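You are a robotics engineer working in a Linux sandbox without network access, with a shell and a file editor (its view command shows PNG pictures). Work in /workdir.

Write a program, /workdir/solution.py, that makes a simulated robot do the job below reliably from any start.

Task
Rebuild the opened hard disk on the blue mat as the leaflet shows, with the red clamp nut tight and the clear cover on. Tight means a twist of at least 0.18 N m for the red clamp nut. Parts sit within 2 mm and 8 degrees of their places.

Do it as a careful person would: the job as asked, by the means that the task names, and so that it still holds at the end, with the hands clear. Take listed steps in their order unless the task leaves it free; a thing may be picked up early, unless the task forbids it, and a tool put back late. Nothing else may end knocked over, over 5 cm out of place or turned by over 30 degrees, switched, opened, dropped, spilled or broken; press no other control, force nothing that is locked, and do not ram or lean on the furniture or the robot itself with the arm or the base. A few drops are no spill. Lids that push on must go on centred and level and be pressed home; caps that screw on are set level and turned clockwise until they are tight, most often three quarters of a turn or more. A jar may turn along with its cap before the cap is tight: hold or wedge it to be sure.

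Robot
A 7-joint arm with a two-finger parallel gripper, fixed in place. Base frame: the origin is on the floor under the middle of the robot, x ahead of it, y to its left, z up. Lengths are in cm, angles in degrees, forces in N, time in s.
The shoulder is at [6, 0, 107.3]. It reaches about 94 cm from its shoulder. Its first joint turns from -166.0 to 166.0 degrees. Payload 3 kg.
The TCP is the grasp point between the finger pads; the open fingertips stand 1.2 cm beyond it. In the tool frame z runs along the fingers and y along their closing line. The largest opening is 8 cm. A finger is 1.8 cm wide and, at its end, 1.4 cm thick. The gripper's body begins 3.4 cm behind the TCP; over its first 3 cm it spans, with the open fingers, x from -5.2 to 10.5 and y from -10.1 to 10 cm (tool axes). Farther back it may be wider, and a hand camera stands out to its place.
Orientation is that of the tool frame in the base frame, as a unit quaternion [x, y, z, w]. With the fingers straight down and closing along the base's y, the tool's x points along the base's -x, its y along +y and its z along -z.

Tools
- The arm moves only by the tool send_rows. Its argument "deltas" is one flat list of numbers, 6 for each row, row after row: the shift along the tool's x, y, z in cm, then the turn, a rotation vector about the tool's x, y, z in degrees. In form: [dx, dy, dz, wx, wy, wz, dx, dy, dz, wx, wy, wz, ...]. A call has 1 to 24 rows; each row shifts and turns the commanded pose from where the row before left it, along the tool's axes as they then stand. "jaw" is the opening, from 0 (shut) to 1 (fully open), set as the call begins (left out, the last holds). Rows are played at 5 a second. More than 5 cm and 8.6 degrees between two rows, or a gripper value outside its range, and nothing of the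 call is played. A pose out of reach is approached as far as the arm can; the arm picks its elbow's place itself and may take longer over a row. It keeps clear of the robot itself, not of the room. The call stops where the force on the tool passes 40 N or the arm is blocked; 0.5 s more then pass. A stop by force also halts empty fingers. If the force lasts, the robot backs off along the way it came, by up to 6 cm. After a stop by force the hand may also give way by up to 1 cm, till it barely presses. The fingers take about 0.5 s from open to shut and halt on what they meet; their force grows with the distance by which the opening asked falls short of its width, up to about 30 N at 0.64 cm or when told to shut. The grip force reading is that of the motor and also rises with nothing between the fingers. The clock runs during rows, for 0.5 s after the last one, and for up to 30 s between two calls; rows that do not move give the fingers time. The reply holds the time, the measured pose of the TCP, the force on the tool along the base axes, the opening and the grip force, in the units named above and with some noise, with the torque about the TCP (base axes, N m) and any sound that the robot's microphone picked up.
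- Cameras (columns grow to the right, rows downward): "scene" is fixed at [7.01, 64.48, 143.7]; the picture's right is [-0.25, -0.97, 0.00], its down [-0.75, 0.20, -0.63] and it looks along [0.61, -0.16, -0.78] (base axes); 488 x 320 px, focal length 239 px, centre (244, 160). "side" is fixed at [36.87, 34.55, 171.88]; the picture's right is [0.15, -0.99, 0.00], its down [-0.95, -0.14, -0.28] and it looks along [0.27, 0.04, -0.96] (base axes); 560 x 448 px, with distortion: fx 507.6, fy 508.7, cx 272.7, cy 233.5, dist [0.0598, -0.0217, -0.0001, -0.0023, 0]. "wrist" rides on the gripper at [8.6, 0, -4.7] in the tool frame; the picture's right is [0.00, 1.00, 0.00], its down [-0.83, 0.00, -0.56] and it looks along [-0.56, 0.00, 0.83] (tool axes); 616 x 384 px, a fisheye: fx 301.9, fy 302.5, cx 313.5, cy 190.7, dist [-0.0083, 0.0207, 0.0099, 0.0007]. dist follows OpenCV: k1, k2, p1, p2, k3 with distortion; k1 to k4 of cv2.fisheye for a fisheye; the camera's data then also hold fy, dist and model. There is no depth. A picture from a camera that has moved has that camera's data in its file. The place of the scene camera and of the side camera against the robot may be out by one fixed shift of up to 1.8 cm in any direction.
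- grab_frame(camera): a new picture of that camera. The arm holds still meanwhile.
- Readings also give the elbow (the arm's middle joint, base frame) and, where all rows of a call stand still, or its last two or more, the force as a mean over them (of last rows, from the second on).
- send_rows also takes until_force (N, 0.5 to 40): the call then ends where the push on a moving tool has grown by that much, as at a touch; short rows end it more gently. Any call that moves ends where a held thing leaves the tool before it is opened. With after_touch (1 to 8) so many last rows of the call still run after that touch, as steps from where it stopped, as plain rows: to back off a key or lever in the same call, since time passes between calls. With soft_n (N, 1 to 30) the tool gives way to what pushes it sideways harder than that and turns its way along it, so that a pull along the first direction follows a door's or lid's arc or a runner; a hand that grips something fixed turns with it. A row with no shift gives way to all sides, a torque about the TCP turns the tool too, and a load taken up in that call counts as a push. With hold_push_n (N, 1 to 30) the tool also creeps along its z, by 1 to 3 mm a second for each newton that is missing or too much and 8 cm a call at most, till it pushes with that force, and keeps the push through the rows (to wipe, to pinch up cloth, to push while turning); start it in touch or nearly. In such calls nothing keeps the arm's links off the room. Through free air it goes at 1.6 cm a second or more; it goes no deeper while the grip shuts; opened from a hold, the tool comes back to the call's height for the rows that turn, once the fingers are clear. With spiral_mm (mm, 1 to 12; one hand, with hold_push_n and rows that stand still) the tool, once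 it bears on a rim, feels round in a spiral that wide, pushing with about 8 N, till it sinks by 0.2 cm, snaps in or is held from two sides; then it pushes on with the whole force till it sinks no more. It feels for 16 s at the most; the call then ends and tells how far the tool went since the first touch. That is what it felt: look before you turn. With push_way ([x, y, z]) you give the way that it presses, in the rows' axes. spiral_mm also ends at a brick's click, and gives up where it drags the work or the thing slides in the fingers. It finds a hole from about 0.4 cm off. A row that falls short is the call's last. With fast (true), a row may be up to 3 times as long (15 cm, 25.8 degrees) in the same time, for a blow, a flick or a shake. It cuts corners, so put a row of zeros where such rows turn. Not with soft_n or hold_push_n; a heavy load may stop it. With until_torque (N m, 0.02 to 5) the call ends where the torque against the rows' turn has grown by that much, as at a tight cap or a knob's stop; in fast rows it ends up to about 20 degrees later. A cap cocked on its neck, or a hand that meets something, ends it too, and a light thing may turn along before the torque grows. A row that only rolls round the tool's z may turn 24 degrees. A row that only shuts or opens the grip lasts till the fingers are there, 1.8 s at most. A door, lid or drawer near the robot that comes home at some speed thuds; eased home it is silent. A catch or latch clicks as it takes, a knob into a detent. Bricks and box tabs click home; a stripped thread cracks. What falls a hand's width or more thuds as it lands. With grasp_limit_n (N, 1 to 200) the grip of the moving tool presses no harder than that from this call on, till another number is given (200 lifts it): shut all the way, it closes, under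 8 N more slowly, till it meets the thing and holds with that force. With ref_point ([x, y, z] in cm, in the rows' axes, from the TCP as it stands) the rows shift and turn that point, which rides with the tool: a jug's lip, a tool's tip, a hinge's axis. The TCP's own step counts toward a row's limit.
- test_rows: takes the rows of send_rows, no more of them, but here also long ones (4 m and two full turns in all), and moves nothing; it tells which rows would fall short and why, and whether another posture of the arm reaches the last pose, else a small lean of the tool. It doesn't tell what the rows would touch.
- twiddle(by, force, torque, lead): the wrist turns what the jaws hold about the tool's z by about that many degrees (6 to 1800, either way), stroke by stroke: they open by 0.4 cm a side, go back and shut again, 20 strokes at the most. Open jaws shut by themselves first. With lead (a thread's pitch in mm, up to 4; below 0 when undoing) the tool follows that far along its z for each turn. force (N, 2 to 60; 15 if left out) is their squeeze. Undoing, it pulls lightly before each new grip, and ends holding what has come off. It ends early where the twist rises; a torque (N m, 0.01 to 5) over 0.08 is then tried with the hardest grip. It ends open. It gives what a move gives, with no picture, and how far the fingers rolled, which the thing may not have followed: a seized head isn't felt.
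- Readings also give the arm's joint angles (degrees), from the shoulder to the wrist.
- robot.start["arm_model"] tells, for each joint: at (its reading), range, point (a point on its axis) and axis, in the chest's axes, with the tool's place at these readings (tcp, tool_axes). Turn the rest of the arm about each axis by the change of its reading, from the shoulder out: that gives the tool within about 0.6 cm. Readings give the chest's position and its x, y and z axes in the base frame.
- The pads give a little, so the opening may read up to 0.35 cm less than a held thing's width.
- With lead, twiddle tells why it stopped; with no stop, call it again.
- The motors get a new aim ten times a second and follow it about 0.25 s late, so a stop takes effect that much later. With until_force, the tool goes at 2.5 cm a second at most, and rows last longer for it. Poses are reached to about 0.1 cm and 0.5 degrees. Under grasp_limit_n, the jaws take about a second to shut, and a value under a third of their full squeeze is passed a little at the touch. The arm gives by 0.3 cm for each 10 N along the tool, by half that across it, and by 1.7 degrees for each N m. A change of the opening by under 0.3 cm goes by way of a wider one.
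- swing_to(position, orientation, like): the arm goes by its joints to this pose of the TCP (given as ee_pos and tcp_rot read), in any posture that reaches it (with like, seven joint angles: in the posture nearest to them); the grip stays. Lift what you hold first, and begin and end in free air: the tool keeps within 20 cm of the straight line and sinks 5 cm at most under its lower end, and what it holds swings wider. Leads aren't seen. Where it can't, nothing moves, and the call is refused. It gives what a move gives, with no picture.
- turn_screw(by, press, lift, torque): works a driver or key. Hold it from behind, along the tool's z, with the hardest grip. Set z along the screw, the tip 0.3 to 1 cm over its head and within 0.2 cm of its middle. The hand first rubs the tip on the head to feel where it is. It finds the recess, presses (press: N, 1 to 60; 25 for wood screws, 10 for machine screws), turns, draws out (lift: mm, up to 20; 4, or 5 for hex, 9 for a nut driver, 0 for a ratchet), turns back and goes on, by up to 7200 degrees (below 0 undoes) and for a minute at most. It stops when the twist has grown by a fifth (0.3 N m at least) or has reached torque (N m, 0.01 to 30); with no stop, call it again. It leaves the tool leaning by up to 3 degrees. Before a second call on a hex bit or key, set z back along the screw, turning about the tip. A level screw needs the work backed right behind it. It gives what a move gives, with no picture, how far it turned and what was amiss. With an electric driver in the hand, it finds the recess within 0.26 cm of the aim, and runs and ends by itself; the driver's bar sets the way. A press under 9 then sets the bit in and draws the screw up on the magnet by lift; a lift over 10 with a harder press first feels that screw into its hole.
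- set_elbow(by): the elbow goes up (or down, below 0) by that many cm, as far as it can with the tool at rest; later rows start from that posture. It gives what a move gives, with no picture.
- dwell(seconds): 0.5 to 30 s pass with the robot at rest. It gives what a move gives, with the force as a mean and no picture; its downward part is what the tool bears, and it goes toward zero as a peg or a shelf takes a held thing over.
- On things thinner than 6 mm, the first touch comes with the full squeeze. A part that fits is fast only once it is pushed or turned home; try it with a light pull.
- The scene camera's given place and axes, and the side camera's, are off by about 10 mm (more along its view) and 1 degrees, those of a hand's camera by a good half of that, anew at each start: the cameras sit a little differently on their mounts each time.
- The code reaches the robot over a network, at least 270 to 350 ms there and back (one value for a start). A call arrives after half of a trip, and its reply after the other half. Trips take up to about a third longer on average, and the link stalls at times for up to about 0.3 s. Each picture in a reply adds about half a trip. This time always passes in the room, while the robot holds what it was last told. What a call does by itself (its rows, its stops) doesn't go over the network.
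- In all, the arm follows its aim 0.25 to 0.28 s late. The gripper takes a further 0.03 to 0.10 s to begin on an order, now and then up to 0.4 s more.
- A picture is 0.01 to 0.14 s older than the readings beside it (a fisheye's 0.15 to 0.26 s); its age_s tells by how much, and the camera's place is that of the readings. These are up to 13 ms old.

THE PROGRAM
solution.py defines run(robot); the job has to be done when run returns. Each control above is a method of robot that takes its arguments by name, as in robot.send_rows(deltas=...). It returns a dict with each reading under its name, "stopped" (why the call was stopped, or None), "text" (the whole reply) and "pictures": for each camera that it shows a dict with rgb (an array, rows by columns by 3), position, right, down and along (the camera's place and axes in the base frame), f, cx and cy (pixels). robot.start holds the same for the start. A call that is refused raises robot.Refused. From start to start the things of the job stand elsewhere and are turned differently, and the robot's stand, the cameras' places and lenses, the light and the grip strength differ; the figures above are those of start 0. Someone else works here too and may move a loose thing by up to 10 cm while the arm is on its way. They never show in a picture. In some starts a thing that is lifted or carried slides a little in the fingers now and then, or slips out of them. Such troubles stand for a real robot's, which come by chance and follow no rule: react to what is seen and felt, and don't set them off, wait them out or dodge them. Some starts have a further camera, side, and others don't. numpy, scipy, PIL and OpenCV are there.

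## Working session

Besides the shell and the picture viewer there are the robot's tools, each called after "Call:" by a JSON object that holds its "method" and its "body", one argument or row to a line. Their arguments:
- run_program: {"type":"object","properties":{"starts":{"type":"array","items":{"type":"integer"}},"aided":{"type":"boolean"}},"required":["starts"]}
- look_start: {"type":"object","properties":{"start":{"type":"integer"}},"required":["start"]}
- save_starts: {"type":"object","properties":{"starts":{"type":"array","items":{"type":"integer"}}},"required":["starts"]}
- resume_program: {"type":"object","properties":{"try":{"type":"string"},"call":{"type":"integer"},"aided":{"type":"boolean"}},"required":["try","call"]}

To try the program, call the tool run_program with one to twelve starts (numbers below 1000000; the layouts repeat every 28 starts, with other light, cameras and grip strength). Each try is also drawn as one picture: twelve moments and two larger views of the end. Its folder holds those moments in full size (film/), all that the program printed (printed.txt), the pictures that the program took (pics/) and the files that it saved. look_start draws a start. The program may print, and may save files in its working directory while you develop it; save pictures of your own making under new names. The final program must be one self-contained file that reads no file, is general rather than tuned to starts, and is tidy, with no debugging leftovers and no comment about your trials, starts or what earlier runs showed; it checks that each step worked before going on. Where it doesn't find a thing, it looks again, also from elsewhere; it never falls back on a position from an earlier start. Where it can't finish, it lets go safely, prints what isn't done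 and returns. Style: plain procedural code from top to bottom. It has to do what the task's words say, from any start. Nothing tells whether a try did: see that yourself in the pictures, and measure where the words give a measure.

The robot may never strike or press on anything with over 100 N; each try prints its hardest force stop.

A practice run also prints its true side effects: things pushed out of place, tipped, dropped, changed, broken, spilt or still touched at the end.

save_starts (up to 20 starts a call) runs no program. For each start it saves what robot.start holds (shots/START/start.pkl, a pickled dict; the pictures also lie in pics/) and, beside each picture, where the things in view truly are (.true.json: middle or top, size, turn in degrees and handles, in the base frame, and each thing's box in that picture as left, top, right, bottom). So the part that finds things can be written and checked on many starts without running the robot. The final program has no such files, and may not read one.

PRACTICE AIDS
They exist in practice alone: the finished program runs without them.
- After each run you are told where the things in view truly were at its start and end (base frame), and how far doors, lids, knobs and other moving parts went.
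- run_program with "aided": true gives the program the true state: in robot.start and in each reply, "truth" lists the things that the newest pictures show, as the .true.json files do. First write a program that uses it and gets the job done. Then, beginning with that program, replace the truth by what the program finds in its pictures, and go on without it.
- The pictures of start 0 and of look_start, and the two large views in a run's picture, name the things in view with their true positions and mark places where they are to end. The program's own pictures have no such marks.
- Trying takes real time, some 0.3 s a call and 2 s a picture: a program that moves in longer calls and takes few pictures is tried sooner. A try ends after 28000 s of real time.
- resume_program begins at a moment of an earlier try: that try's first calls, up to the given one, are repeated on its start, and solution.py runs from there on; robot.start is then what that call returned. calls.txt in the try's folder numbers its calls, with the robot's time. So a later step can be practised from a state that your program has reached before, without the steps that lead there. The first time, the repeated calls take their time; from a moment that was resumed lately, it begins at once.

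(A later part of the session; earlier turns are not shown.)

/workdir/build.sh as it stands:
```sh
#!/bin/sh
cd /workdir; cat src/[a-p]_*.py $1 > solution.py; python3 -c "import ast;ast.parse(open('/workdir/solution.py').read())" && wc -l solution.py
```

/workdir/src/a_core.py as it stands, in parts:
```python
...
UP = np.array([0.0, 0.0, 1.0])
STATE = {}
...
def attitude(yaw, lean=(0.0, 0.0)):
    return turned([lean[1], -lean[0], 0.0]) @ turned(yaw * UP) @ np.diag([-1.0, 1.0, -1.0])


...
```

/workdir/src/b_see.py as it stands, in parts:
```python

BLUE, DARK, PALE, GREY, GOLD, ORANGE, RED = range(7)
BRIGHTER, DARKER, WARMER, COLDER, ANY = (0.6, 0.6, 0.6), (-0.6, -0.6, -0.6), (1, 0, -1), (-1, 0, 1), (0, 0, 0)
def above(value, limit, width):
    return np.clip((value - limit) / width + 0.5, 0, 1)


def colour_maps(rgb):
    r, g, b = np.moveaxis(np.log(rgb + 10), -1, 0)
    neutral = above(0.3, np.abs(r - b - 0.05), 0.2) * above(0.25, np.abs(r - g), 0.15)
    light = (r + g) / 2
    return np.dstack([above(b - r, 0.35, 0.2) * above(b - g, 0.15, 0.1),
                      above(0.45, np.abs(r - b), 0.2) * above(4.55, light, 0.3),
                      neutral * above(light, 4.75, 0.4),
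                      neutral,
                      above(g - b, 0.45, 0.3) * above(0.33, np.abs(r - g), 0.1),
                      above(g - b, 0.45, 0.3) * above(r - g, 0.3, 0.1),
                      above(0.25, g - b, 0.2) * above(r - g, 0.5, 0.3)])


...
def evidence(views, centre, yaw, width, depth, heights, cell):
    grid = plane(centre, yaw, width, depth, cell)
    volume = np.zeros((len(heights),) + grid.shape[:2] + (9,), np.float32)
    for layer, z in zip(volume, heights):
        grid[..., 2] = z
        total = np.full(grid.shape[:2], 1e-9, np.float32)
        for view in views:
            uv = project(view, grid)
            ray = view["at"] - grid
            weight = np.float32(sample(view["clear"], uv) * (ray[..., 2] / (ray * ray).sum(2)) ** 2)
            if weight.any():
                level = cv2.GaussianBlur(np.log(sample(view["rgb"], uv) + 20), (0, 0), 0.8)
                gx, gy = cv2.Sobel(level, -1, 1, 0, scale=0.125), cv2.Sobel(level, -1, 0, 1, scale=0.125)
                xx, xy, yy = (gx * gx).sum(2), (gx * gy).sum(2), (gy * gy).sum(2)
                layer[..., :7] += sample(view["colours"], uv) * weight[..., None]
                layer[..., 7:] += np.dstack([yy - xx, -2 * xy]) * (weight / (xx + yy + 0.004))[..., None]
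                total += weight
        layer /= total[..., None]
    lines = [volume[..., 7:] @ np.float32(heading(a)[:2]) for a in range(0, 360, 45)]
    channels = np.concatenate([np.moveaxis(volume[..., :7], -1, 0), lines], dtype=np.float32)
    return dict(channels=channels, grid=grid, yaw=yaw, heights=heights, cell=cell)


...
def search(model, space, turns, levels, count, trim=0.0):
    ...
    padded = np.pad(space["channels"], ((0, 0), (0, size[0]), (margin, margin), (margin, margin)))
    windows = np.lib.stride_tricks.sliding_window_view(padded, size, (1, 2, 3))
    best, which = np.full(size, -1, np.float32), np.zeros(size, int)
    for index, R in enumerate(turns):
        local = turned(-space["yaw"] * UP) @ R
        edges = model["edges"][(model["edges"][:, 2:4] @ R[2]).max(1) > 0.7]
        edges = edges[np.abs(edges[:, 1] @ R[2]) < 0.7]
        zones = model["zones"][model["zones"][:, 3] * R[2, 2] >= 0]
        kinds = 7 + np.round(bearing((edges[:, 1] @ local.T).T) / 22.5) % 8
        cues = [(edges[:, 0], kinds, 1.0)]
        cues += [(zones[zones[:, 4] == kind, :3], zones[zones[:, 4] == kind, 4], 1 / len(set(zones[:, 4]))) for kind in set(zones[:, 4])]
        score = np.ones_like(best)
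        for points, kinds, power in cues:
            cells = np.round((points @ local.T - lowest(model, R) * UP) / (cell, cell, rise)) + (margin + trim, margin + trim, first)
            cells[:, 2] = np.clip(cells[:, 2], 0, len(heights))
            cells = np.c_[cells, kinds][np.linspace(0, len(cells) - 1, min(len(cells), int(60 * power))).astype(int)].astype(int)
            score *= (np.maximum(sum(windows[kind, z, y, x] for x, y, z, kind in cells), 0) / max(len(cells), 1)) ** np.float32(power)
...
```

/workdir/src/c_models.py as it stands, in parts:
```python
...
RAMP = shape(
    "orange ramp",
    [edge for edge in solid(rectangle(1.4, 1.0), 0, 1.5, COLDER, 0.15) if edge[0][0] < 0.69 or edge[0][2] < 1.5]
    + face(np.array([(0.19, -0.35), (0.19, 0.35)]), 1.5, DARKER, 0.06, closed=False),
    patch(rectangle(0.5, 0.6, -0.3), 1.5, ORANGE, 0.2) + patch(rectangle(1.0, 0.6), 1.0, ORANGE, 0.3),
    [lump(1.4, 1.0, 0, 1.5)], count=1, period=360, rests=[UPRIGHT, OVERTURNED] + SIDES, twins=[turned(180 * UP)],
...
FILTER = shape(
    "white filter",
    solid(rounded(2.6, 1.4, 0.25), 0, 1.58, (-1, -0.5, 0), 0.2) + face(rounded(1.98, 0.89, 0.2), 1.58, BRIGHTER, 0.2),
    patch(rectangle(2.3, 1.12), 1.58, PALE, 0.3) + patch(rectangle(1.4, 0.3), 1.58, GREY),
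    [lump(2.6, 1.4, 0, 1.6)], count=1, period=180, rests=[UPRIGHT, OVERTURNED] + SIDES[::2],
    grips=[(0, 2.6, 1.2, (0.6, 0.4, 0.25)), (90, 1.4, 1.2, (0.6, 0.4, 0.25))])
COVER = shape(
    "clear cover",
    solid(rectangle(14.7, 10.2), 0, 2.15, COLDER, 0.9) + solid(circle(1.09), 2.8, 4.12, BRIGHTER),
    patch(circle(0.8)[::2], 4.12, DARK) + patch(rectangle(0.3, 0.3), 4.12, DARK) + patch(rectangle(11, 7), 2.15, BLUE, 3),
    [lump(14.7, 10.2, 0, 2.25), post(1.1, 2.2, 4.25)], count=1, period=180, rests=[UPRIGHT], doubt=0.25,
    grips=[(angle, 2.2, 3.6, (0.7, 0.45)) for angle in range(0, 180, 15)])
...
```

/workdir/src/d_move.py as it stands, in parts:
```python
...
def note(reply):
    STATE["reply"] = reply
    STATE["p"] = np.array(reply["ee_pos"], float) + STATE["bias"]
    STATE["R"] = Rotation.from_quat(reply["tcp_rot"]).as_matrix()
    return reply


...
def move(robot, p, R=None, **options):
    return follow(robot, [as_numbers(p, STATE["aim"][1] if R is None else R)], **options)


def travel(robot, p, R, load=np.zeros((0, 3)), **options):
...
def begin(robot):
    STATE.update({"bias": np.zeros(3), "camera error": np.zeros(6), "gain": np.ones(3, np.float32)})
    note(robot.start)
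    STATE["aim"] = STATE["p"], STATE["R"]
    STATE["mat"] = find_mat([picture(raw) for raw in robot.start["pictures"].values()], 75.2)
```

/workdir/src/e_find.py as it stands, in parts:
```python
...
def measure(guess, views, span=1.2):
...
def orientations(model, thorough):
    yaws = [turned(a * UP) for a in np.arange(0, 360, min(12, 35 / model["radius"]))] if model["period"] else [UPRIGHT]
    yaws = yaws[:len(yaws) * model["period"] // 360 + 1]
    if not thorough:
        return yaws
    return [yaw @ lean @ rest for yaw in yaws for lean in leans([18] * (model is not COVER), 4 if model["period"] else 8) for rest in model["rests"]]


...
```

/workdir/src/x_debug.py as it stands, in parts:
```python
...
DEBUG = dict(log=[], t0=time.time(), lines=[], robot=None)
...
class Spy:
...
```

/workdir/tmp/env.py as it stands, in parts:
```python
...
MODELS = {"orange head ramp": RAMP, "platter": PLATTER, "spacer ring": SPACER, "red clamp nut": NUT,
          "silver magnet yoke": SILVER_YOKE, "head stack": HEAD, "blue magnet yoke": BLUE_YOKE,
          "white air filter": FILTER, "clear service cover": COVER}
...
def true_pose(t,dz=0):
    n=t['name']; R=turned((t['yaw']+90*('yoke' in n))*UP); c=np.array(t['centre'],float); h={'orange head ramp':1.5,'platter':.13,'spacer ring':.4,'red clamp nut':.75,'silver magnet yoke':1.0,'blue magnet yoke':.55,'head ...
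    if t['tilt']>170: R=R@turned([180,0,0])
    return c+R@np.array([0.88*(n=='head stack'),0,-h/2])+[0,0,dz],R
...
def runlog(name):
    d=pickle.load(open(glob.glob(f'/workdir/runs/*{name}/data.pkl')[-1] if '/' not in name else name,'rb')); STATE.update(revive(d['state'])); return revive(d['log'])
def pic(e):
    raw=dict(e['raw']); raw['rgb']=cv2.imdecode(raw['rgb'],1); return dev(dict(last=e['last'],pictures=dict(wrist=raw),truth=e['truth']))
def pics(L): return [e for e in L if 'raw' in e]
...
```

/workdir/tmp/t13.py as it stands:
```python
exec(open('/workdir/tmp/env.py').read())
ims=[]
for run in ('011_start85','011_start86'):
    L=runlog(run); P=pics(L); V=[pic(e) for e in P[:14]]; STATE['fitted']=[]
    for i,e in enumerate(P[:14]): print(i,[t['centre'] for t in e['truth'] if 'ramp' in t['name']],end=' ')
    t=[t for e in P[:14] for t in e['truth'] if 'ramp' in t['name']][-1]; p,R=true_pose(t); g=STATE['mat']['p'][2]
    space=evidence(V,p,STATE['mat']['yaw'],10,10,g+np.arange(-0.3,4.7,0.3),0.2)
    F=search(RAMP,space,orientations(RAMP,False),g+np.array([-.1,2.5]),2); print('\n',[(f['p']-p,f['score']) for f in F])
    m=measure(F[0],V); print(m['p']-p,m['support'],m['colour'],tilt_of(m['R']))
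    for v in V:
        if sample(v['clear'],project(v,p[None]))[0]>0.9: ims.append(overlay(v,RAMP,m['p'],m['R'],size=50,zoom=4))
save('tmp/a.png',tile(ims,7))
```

View /workdir/tmp/a.png

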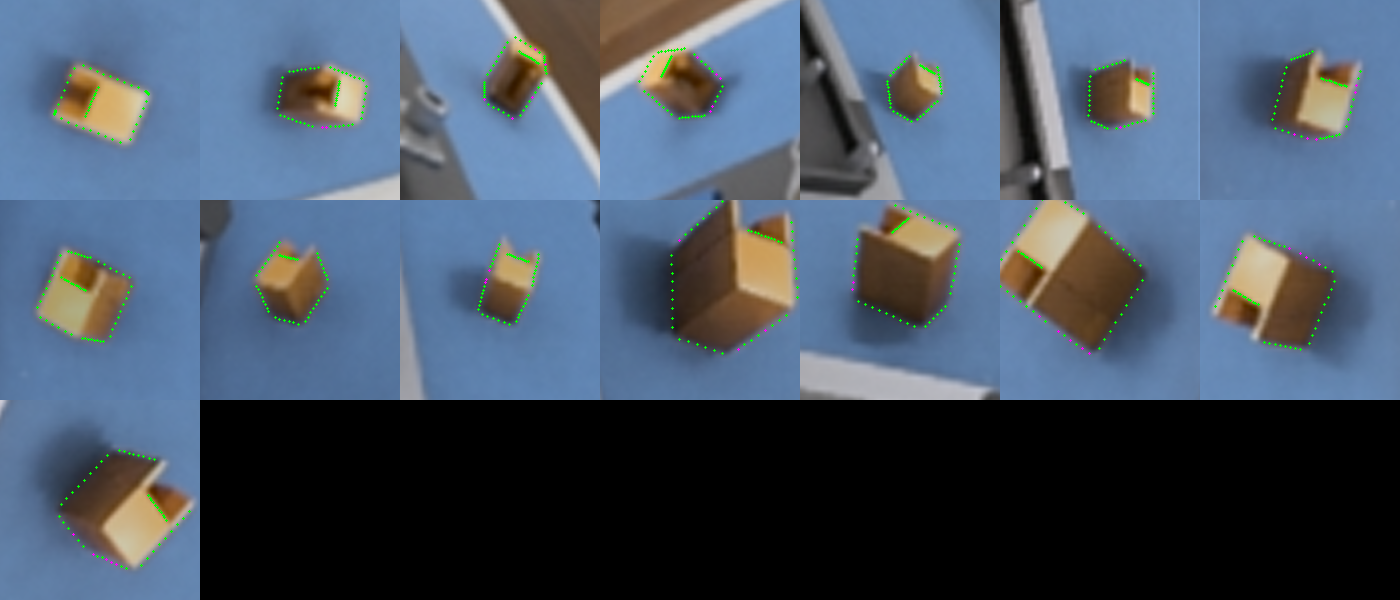

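```bash
cd /workdir; python3 - <<'E'
s=open('src/b_see.py').read()
s=s.replace("BLUE, DARK, PALE, GREY, GOLD, ORANGE, RED = range(7)","BLUE, DARK, PALE, GREY, AMBER, RED, LINES = range(7)")
s=s.replace('''                      above(g - b, 0.45, 0.3) * above(0.33, np.abs(r - g), 0.1),
                      above(g - b, 0.45, 0.3) * above(r - g, 0.3, 0.1),
''','''                      above(g - b, 0.22, 0.2) * above(r - b, 0.33, 0.2) * above(0.85, r - g, 0.2) * above(r - g, -0.1, 0.1),
''')
s=s.replace("+ (9,), np.float32)","+ (LINES + 2,), np.float32)").replace("[..., :7]","[..., :LINES]").replace("[..., 7:]","[..., LINES:]").replace("kinds = 7 +","kinds = LINES +")
open('src/b_see.py','w').write(s)
s=open('src/c_models.py').read()
s=s.replace("ORANGE","AMBER").replace("GOLD","AMBER")
open('src/c_models.py','w').write(s)
E
python3 tmp/t13.py | cut -c1-200 | grep -v '^0 '; cat > tmp/t14.py <<'E'
exec(open('/workdir/tmp/env.py').read())
for run in sys.argv[1:]:
    L=runlog(run); P=pics(L); V=[pic(e) for e in P[:14]]; STATE['fitted']=[]; g=STATE['mat']['p'][2]
    T=[t for e in P[:14] for t in e['truth']]
    space=evidence(V,STATE['mat']['p'],STATE['mat']['yaw'],72,46,g+np.arange(-0.3,4.7,0.3),0.2)
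    for n in ('orange head ramp','spacer ring'):
        m=MODELS[n]; F=search(m,space,orientations(m,False),g+np.array([-.1,2.5]),4); tt=[true_pose(t)[0] for t in T if t['name']==n]
        M=[measure(f,V) for f in F]
        print(run,n,' | '.join('%.2f %.2f*%.2f%s'%(f['score'],q['support'],q['colour'],'' if min(np.linalg.norm((f['p']-p)[:2]) for p in tt)<0.9 else 'x'+str(((q['p']-STATE['drive']['p'])@STATE['drive']['R']).round(1))) for f,q in zip(F,M)))
E
python3 tmp/t14.py 011_start84 011_start85 011_start86 011_start90
```

```text
 [(array([ 0.  ,  0.  , -0.04]), 0.5470461249351501), (array([ 0.28, -5.94, -0.04]), 0.21210002899169922)]
[ 0.02 -0.04 -0.11] 0.935064935064935 0.8478329 1.4787793334710982e-06
 [(array([ 0.  ,  0.  , -0.02]), 0.44567012786865234), (array([-0.71,  0.71,  0.28]), 0.14010877907276154)]
[-0.02 -0.06 -0.02] 0.9339272584517797 0.84134674 0.0
011_start84 orange head ramp 0.53 0.92*0.99 | 0.40 0.45*0.99x[-20.5 -24.5   3.4] | 0.37 0.51*0.89x[ 14.2 -24.7   2.5] | 0.35 0.41*1.00x[-21.5 -24.9   2.5]
011_start84 spacer ring 0.87 0.77*0.97 | 0.84 0.74*0.93 | 0.34 0.75*0.93x[-12.3   9.5   1.8] | 0.28 0.76*0.97x[-13.4   3.8   1.8]
011_start85 orange head ramp 0.53 0.94*0.85 | 0.35 0.39*0.90x[ 0.7  4.2 -0.3] | 0.33 0.53*0.93x[-21.3 -24.8   3.3] | 0.28 0.32*0.72x[-23.1 -25.    2.2]
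011_start85 spacer ring 0.83 0.66*0.96 | 0.78 0.69*0.89 | 0.20 0.12*0.87x[-21.7 -25.6   3.3] | 0.19 0.70*0.89x[-12.1  -3.8   1.8]
011_start86 orange head ramp 0.45 0.94*0.84 | 0.33 0.41*0.67x[-26.2 -24.8   3.2] | 0.31 0.35*0.84x[ 0.9  3.7 -0.2] | 0.25 0.27*0.45x[-20.4 -24.9   2.7]
011_start86 spacer ring 0.85 0.73*0.97 | 0.76 0.70*0.83 | 0.28 0.71*0.83x[-12.4   1.4   1.8] | 0.22 0.73*0.97x[-13.6  -4.4   1.8]
011_start90 orange head ramp 0.48 0.68*1.00 | 0.36 0.41*0.83x[-26.9 -24.8   3.1] | 0.33 0.36*0.94x[ 0.6  4.2 -0.2] | 0.28 0.28*0.64x[-27.6 -25.2   1.1]
011_start90 spacer ring 0.85 0.59*0.98 | 0.80 0.62*0.97 | 0.15 0.07*0.44x[-21.1 -25.7   3.5] | 0.13 0.06*0.49x[-18.1 -25.7   3.5]
```

```bash
cd /workdir; cat > tmp/x1.py <<'E'

def run(robot):
    begin(robot); np.set_printoptions(precision=0,suppress=True,linewidth=250); out=open('log.txt','w')
    for u,v,yaw in ((-3,-4,30),(12,-8,110)):
        p=STATE['mat']['p']+STATE['mat']['R']@(u,v,12); R=attitude(STATE['mat']['yaw']+yaw)
        for gain in (0,0.7):
            travel(robot,p+3*UP,R); E=[]
            for k in range(9):
                goal=p+(2.6-0.35*k)*UP; e=(p-STATE['p'])*(1,1,0)
                move(robot,np.r_[(STATE['aim'][0]+gain*e)[:2],goal[2]],step=0.15,until_force=5); E.append((STATE['p']-goal)*100)
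            print(gain,np.array(E).T,file=out)
        E=[]
        for k in range(8):
            move(robot,STATE['aim'][0]+(0.04 if k<4 else -0.04)*np.array([1,0,0])); E.append((STATE['p']-goal)*100)
        print('x steps',np.array(E).T,file=out)
E
./build.sh tmp/x1.py
```

```text
908 solution.py
```

Call:
{"method": "run_program", "body": {
  "starts": [86]
}}

```text
start 86: the program ran to its end; ended at 78 s after 56 calls; force stops 0; side effects: none; picture: runs/012_start86/film.png
truly, at the start (base frame, cm): platter middle [43.7, 54.7, 77.3], turned -45.0 degrees; spacer ring middle [49.8, 44.1, 77.2], turned -57.0 degrees; platter middle [37.0, 48.0, 77.3], turned -45.0 degrees; spacer ring middle [44.9, 40.9, 77.2], turned -57.0 degrees; platter middle [30.3, 41.3, 77.3], turned -45.0 degrees; orange head ramp middle [65.8, 25.3, 75.9], turned 23.0 degrees; silver magnet yoke middle [57.3, 17.5, 77.1], turned -44.0 degrees; head stack middle [54.8, 9.4, 75.9], turned 140.0 degrees; blue magnet yoke middle [60.3, 14.6, 76.9], turned -44.0 degrees; white air filter middle [58.8, 47.7, 76.0], turned -80.0 degrees; clear service cover middle [78.3, 16.2, 77.3], turned 147.0 degrees; red clamp nut middle [40.0, 37.7, 77.4], turned -57.0 degrees; purple cache battery middle [19.4, 53.4, 77.3], turned -57.0 degrees; platter board middle [37.0, 48.0, 76.4], turned -45.0 degrees; black fan middle [13.8, 59.0, 78.2], turned -35.0 degrees; ring board middle [44.9, 40.9, 76.2], turned -57.0 degrees
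truly, at the end (base frame, cm): platter middle [43.7, 54.7, 77.3], turned -45.0 degrees; spacer ring middle [49.8, 44.1, 77.2], turned -57.0 degrees; platter middle [37.0, 48.0, 77.3], turned -45.0 degrees; spacer ring middle [44.9, 40.9, 77.2], turned -57.0 degrees; platter middle [30.3, 41.3, 77.3], turned -45.0 degrees; orange head ramp middle [65.8, 25.3, 75.9], turned 23.0 degrees; silver magnet yoke middle [57.3, 17.5, 77.1], turned -44.0 degrees; head stack middle [54.8, 9.4, 75.9], turned 140.0 degrees; blue magnet yoke middle [60.3, 14.6, 76.9], turned -44.0 degrees; white air filter middle [58.8, 47.7, 76.0], turned -80.0 degrees; clear service cover middle [78.3, 16.2, 77.3], turned 147.0 degrees; red clamp nut middle [40.0, 37.7, 77.4], turned -57.0 degrees; parts board middle [61.5, 13.5, 76.4], turned -44.0 degrees; ring board middle [44.9, 40.9, 76.2], turned -57.0 degrees; brass chip shield middle [82.9, -3.0, 76.9], turned -45.0 degrees; green bridge board middle [86.5, 0.5, 77.0], turned -45.0 degrees
```

```bash
cd /workdir; cat runs/012_start86/log.txt
```

```text
0 [[ 4.  2. -4.  2.  2.  4.  1. -2. -4.]
 [-0.  3. -8.  2.  4.  9. -2. -0. -6.]
 [11. 10.  2.  1.  6.  2.  0. -3. -3.]]
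0.7 [[-7. -6. -3.  2. -4.  3.  5. -3.  1.]
 [ 5.  8. -6.  4. -3. -3.  7. -6. -3.]
 [-3. -3. -0. -2. -2. -7. -7. -9. -7.]]
x steps [[ -0.  14.  13.  14.  14.   2.   2.  -3.]
 [ -3.  -1.  -0.  -0.  -0.   6.   5.  -1.]
 [ -6.  -5.  -5.  -5.  -5. -15. -15. -12.]]
0 [[ -4.  -7.   0.   0.  10.   0.  11.   4.   2.]
 [  8.   3.   8.  16.   8.  16.   9.   1.   6.]
 [-16. -13. -13. -16. -17. -11. -20. -26. -20.]]
0.7 [[  8.  -3.   3.  -3.   6.  -8.   7.   7.   1.]
 [-11.  -3.   6.  11. -11. -13.   5.   6.   3.]
 [-22. -25. -22. -12. -15. -14. -24. -28. -31.]]
x steps [[  1.   1.   8.  16.  13.   8.  -4.  -4.]
 [  3.   3.  10.   6.   5.  -4.   5.   5.]
 [-31. -31. -29. -30. -21. -21. -22. -22.]]
```

```bash
cd /workdir; sed -n '392,396p' runs/011_start90/calls.txt | cut -c1-200; cat > tmp/x2.py <<'E'

def run(robot):
    STATE['bias']=np.zeros(3); note(robot.start); STATE['aim']=STATE['p'],STATE['R']; out=open('log.txt','w')
    def step(dz):
        r=note(robot.send_rows(deltas=[0,0,dz,0,0,0]+[0]*12))
        extra=[l for l in r["text"].split("\n") if l.split(":")[0] not in ("clock", "ee_pos", "tcp_rot", "force", "mean force", "ft_torque", "finger_gap", "grip_force", "joint angles", "elbow", "chest position", "chest axes", "joints allow a turn about the tool's z of", "truth")]
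        print(dz,r['ee_pos'],r.get('mean force'),r['finger_gap'],extra,file=out); return r
    for k in range(10):
        if step(0.12)['mean force'][2]>26: break
    for k in range(k+9): 
        if step(-0.12)['mean force'][2]<-12: break
    robot.grab_frame(camera='wrist')
E
./build.sh tmp/x2.py
```

```text
392 781.5 s send_rows
393 785.2 s send_rows
394 786.6 s send_rows
395 788.5 s send_rows
396 790.1 s send_rows
905 solution.py
```

Call:
{"method": "resume_program", "body": {
  "try": "011_start90",
  "call": 393,
  "aided": true
}}

```text
start 90: the program ran to its end; ended at 822 s after 29 calls; force stops 1, the hardest at 40 N; side effects: none; picture: runs/013_start90/film.png
truly, at the start (base frame, cm): platter middle [44.9, 55.8, 77.3], turned -44.0 degrees; spacer ring middle [44.7, 43.1, 77.2], turned -32.0 degrees; platter middle [38.2, 49.1, 77.3], turned -44.0 degrees; spacer ring middle [41.5, 38.1, 77.2], turned -32.0 degrees; platter middle [31.6, 42.3, 77.3], turned -44.0 degrees; orange head ramp middle [42.0, 15.5, 75.7], turned -45.0 degrees; silver magnet yoke middle [57.4, 15.7, 77.1], turned -35.0 degrees; head stack middle [67.5, 16.2, 75.9], turned 130.0 degrees; blue magnet yoke middle [60.8, 13.3, 76.9], turned -35.0 degrees; white air filter middle [67.2, -1.2, 76.0], turned -114.0 degrees; clear service cover middle [75.8, 23.5, 77.3], turned 116.0 degrees; red clamp nut middle [38.4, 33.1, 77.4], turned -32.0 degrees; parts board middle [62.1, 12.4, 76.4], turned -35.0 degrees; brass chip shield middle [82.9, -3.0, 76.9], turned -45.0 degrees
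truly, at the end (base frame, cm): platter middle [55.8, 36.4, 77.8], turned -60.0 degrees; spacer ring middle [55.8, 36.4, 77.6], turned -40.0 degrees; platter middle [55.8, 36.4, 77.3], turned -52.0 degrees; spacer ring middle [55.8, 36.4, 77.0], turned -39.0 degrees; platter middle [55.8, 36.4, 76.8], turned -52.0 degrees; orange head ramp middle [53.9, 32.8, 77.0], turned -17.0 degrees; silver magnet yoke middle [57.4, 15.7, 77.1], turned -35.0 degrees; head stack middle [68.1, 18.2, 75.9], turned 126.0 degrees; blue magnet yoke middle [60.8, 13.3, 76.9], turned -35.0 degrees; white air filter middle [67.2, -1.2, 76.0], turned -114.0 degrees; clear service cover middle [76.3, 24.1, 77.3], turned 116.0 degrees; red clamp nut middle [55.8, 36.4, 78.3], turned -60.0 degrees; ring board middle [41.5, 38.1, 76.2], turned -32.0 degrees; platter board middle [38.2, 49.1, 76.4], turned -44.0 degrees; parts board middle [62.1, 12.4, 76.4], turned -35.0 degrees; leaflet middle [83.3, 51.4, 88.3], turned -40.0 degrees
```

```bash
cd /workdir; cat runs/013_start90/log.txt
```

```text
0.12 [56.57, 35.65, 82.61] [0.01, 0.08, 0.08] 0.09 ['stops so far: 1, the hardest at 40 N']
0.12 [56.56, 35.63, 82.5] [-0.18, -0.09, -0.02] 0.09 ['stops so far: 1, the hardest at 40 N']
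0.12 [56.55, 35.63, 82.4] [0.41, -0.25, 0.01] 0.09 ['stops so far: 1, the hardest at 40 N']
0.12 [56.57, 35.64, 82.31] [-0.2, -0.08, -0.13] 0.09 ['stops so far: 1, the hardest at 40 N']
0.12 [56.58, 35.62, 82.17] [-0.29, -0.13, 0.09] 0.09 ['stops so far: 1, the hardest at 40 N']
0.12 [56.57, 35.65, 82.08] [0.25, -0.09, -0.17] 0.09 ['stops so far: 1, the hardest at 40 N']
0.12 [56.61, 35.71, 81.94] [0.05, 0.11, 0.22] 0.09 ['stops so far: 1, the hardest at 40 N']
0.12 [56.62, 35.71, 81.85] [0.16, -0.03, -0.09] 0.09 ['stops so far: 1, the hardest at 40 N']
0.12 [56.61, 35.74, 81.63] [-0.22, -0.11, -0.18] 0.09 ['stops so far: 1, the hardest at 40 N']
0.12 [56.56, 35.65, 81.52] [0.27, -0.33, -0.11] 0.09 ['stops so far: 1, the hardest at 40 N']
-0.12 [56.55, 35.62, 81.64] [-0.23, -0.39, 0.26] 0.09 ['stops so far: 1, the hardest at 40 N']
-0.12 [56.59, 35.74, 81.8] [0.0, 0.07, -0.39] 0.09 ['stops so far: 1, the hardest at 40 N']
-0.12 [56.6, 35.73, 81.91] [0.0, 0.24, 0.32] 0.09 ['stops so far: 1, the hardest at 40 N']
-0.12 [56.57, 35.7, 82.03] [-0.05, 0.04, -0.08] 0.09 ['stops so far: 1, the hardest at 40 N']
-0.12 [56.57, 35.68, 82.15] [0.27, 0.04, 0.6] 0.09 ['stops so far: 1, the hardest at 40 N']
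-0.12 [56.57, 35.68, 82.26] [0.02, 0.11, 0.34] 0.09 ['stops so far: 1, the hardest at 40 N']
-0.12 [56.58, 35.67, 82.38] [0.14, -0.14, 0.02] 0.09 ['stops so far: 1, the hardest at 40 N']
-0.12 [56.57, 35.67, 82.48] [-0.17, -0.15, 0.4] 0.09 ['stops so far: 1, the hardest at 40 N']
-0.12 [56.56, 35.67, 82.55] [-0.2, 0.09, 0.18] 0.09 ['stops so far: 1, the hardest at 40 N']
-0.12 [56.57, 35.68, 82.68] [-0.19, 0.02, 0.25] 0.09 ['stops so far: 1, the hardest at 40 N']
-0.12 [56.57, 35.66, 82.83] [0.23, 0.18, 0.02] 0.09 ['stops so far: 1, the hardest at 40 N']
-0.12 [56.56, 35.67, 82.94] [-0.15, 0.06, -0.03] 0.09 ['stops so far: 1, the hardest at 40 N']
-0.12 [56.57, 35.67, 83.15] [-0.13, -0.28, 0.31] 0.09 ['stops so far: 1, the hardest at 40 N']
-0.12 [56.55, 35.68, 83.25] [-0.06, -0.23, 0.33] 0.09 ['stops so far: 1, the hardest at 40 N']
-0.12 [56.56, 35.67, 83.35] [0.07, -0.14, 0.3] 0.09 ['stops so far: 1, the hardest at 40 N']
-0.12 [56.56, 35.66, 83.45] [0.2, -0.17, 0.07] 0.09 ['stops so far: 1, the hardest at 40 N']
-0.12 [56.55, 35.68, 83.56] [-0.19, 0.27, -0.07] 0.09 ['stops so far: 1, the hardest at 40 N']
-0.12 [56.56, 35.67, 83.68] [-0.2, -0.37, -0.07] 0.09 ['stops so far: 1, the hardest at 40 N']
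```

```bash
cd /workdir; cat src/x_debug.py > tmp/x2.py; cat >> tmp/x2.py <<'E'
STEPS=[STEPS[0],STEPS[-2],STEPS[-1]]
PARTS=[RAMP,FILTER,COVER]
_log=log
def log(tag,*a):
    _log(tag,*a)
    if tag!='inserted': return
    robot=DEBUG['robot']; top=30 if 'cover' in STATE['step'] else 12; z0=STATE['p'][2]
    def step(dz):
        move(robot,STATE['aim'][0]-dz*UP,still=2); _log('  z %.2f'%(STATE['p'][2]-z0)); return STATE['reply']['mean force'][2]
    for k in range(12):
        if step(0.15)>top: break
    for j in range(k//2+4): 
        if step(-0.3)<-10: break
    move(robot,STATE['aim'][0]-1.2*UP,step=0.12,until_force=5)
_init=Spy.__init__
def init(self,robot): _init(self,robot); DEBUG['robot']=self
Spy.__init__=init
in_hand=lambda view,model,grip: dict(grip,support=1,colour=1,change=np.zeros(6))
E
./build.sh tmp/x2.py
```

```text
951 solution.py
```

Call:
{"method": "run_program", "body": {
  "starts": [90],
  "aided": true
}}

```text
start 90: the program ran to its end; ended at 301 s after 167 calls; force stops 0; side effects: none; picture: runs/014_start90/film.png
truly, at the start (base frame, cm): platter middle [44.9, 55.8, 77.3], turned -44.0 degrees; spacer ring middle [44.7, 43.1, 77.2], turned -32.0 degrees; platter middle [38.2, 49.1, 77.3], turned -44.0 degrees; spacer ring middle [41.5, 38.1, 77.2], turned -32.0 degrees; platter middle [31.6, 42.3, 77.3], turned -44.0 degrees; orange head ramp middle [42.0, 15.5, 75.7], turned -45.0 degrees; silver magnet yoke middle [57.4, 15.7, 77.1], turned -35.0 degrees; head stack middle [67.5, 16.2, 75.9], turned 130.0 degrees; blue magnet yoke middle [60.8, 13.3, 76.9], turned -35.0 degrees; white air filter middle [67.2, -1.2, 76.0], turned -114.0 degrees; clear service cover middle [75.8, 23.5, 77.3],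 turned 116.0 degrees; red clamp nut middle [38.4, 33.1, 77.4], turned -32.0 degrees; parts board middle [62.1, 12.4, 76.4], turned -35.0 degrees; brass chip shield middle [82.9, -3.0, 76.9], turned -45.0 degrees
truly, at the end (base frame, cm): platter middle [44.9, 55.8, 77.3], turned -44.0 degrees; spacer ring middle [44.7, 43.1, 77.2], turned -32.0 degrees; platter middle [38.2, 49.1, 77.3], turned -44.0 degrees; spacer ring middle [41.5, 38.1, 77.2], turned -32.0 degrees; platter middle [31.6, 42.3, 77.3], turned -44.0 degrees; orange head ramp middle [53.9, 32.9, 77.0], turned -17.0 degrees; silver magnet yoke middle [57.4, 15.7, 77.1], turned -35.0 degrees; head stack middle [67.5, 16.2, 75.9], turned 130.0 degrees; blue magnet yoke middle [60.8, 13.3, 76.9], turned -35.0 degrees; white air filter middle [63.0, 33.7, 77.1], turned -45.0 degrees; clear service cover middle [57.6, 34.3, 79.0], turned 135.0 degrees; red clamp nut middle [38.4, 33.1, 77.4], turned -32.0 degrees; ring board middle [41.5, 38.1, 76.2], turned -32.0 degrees; parts board middle [62.1, 12.4, 76.4], turned -35.0 degrees; platter board middle [38.2, 49.1, 76.4], turned -44.0 degrees; leaflet middle [83.3, 51.4, 88.3], turned -40.0 degrees
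real 336 clock 300.1
```

```bash
cd /workdir; egrep 'inserted|  z|seated|stopped' runs/014_start90/log.txt | cut -c1-150 | sed 's/^[0-9]* #[0-9]* p[0-9]* //'
```

```text
orange ramp: inserted [-0.06 0.01 0.03] gap 0.96 F [1.3 0.8 0.7] 
orange ramp:   z -0.05  gap 0.96 F [-0.2 -0.5 2.6] 
orange ramp:   z -0.05  gap 0.96 F [-1.4 -1.6 7.3] 
orange ramp:   z -0.05  gap 0.96 F [-3.1 -0.9 10.0] 
orange ramp:   z -0.07  gap 0.96 F [-3.5 -3.0 14.2] 
orange ramp:   z -0.06  gap 0.96 F [-0.2 0.2 6.7] 
orange ramp:   z -0.06  gap 0.96 F [0.2 0.2 0.5] 
orange ramp:   z 0.23  gap 0.96 F [-0.1 0.3 -0.1] 
orange ramp:   z 0.57  gap 0.96 F [-0.3 0.0 0.1] 
orange ramp:   z 0.86  gap 0.96 F [-0.1 -0.3 0.1] 
   #63 send_rows stopped: stopped in row 11: the force on the tool changed by as much as was asked; the commanded pose now lies on the row's line, as 
orange ramp: seated q 0.91*1.00 d [-0.02 0.00 0.02] r [0.0 -0.0 -0.7] gap 7.97 F [-0.0 -0.4 0.0] 
white filter: inserted [-0.01 0.02 0.01] gap 2.58 F [0.7 -0.8 -1.5] 
white filter:   z -0.15  gap 2.58 F [-0.4 -0.3 1.2] 
white filter:   z -0.16  gap 2.58 F [-1.4 -0.8 4.3] 
white filter:   z -0.17  gap 2.58 F [-3.8 -1.9 8.3] 
white filter:   z -0.18  gap 2.58 F [-4.8 -2.8 10.6] 
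white filter:   z -0.18  gap 2.58 F [-6.0 -3.4 12.3] 
white filter:   z -0.17  gap 2.58 F [-5.0 -3.7 7.9] 
white filter:   z -0.16  gap 2.58 F [-2.8 -2.5 3.9] 
white filter:   z 0.04  gap 2.58 F [0.2 -0.2 0.1] 
white filter:   z 0.45  gap 2.58 F [0.2 -0.3 0.1] 
white filter:   z 0.74  gap 2.58 F [-0.1 -0.1 0.1] 
white filter:   z 1.06  gap 2.58 F [0.1 0.1 0.1] 
white filter: seated q 0.88*1.00 d [0.01 0.01 -0.02] r [0.0 -0.0 0.3] gap 7.98 F [0.3 -0.1 -0.0] 
   #139 send_rows stopped: stopped in row 15: the force on the tool changed by as much as was asked; the commanded pose now lies on the row's line, as
clear cover: inserted [-0.02 0.03 -0.07] gap 2.14 F [0.0 1.9 0.7] stopped in row 15: the force on the tool changed by as much as was aske
clear cover:   z -0.02  gap 2.14 F [-0.4 0.1 3.9] 
clear cover:   z -0.02  gap 2.14 F [-1.6 -0.6 6.6] 
clear cover:   z -0.02  gap 2.14 F [-1.9 -1.5 8.1] 
clear cover:   z -0.02  gap 2.14 F [-4.8 -2.8 12.9] 
clear cover:   z -0.02  gap 2.14 F [-5.5 -3.5 15.2] 
clear cover:   z -0.03  gap 2.14 F [-7.1 -4.9 19.2] 
clear cover:   z -0.04  gap 2.14 F [-5.6 -2.9 20.2] 
clear cover:   z -0.09  gap 2.14 F [-5.5 -2.5 21.0] 
clear cover:   z -0.28  gap 2.14 F [-3.2 -1.7 20.3] 
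clear cover:   z -0.41  gap 2.14 F [-5.6 -2.1 21.6] 
clear cover:   z -0.41  gap 2.14 F [-7.2 -3.4 24.6] 
clear cover:   z -0.42  gap 2.16 F [-8.3 -4.8 28.9] 
clear cover:   z -0.42  gap 2.16 F [-6.4 -3.0 22.3] 
clear cover:   z -0.42  gap 2.16 F [-1.8 -2.2 15.8] 
clear cover:   z -0.42  gap 2.16 F [-1.8 0.4 9.5] 
clear cover:   z -0.42  gap 2.16 F [0.2 1.2 3.7] 
clear cover:   z -0.38  gap 2.16 F [-1.2 2.2 -0.8] 
clear cover:   z 0.02  gap 2.16 F [0.0 2.7 -1.6] 
clear cover:   z 0.30  gap 2.16 F [0.1 0.2 -1.1] 
clear cover:   z 0.71  gap 2.16 F [-0.2 -0.1 -0.7] 
clear cover:   z 0.96  gap 2.16 F [0.2 -0.0 -1.2] 
clear cover: seated q 0.46*0.62 d [-0.03 -0.00 -0.06] r [0.0 -0.0 -0.0] gap 8.02 F [0.1 -0.1 -0.2] 
```

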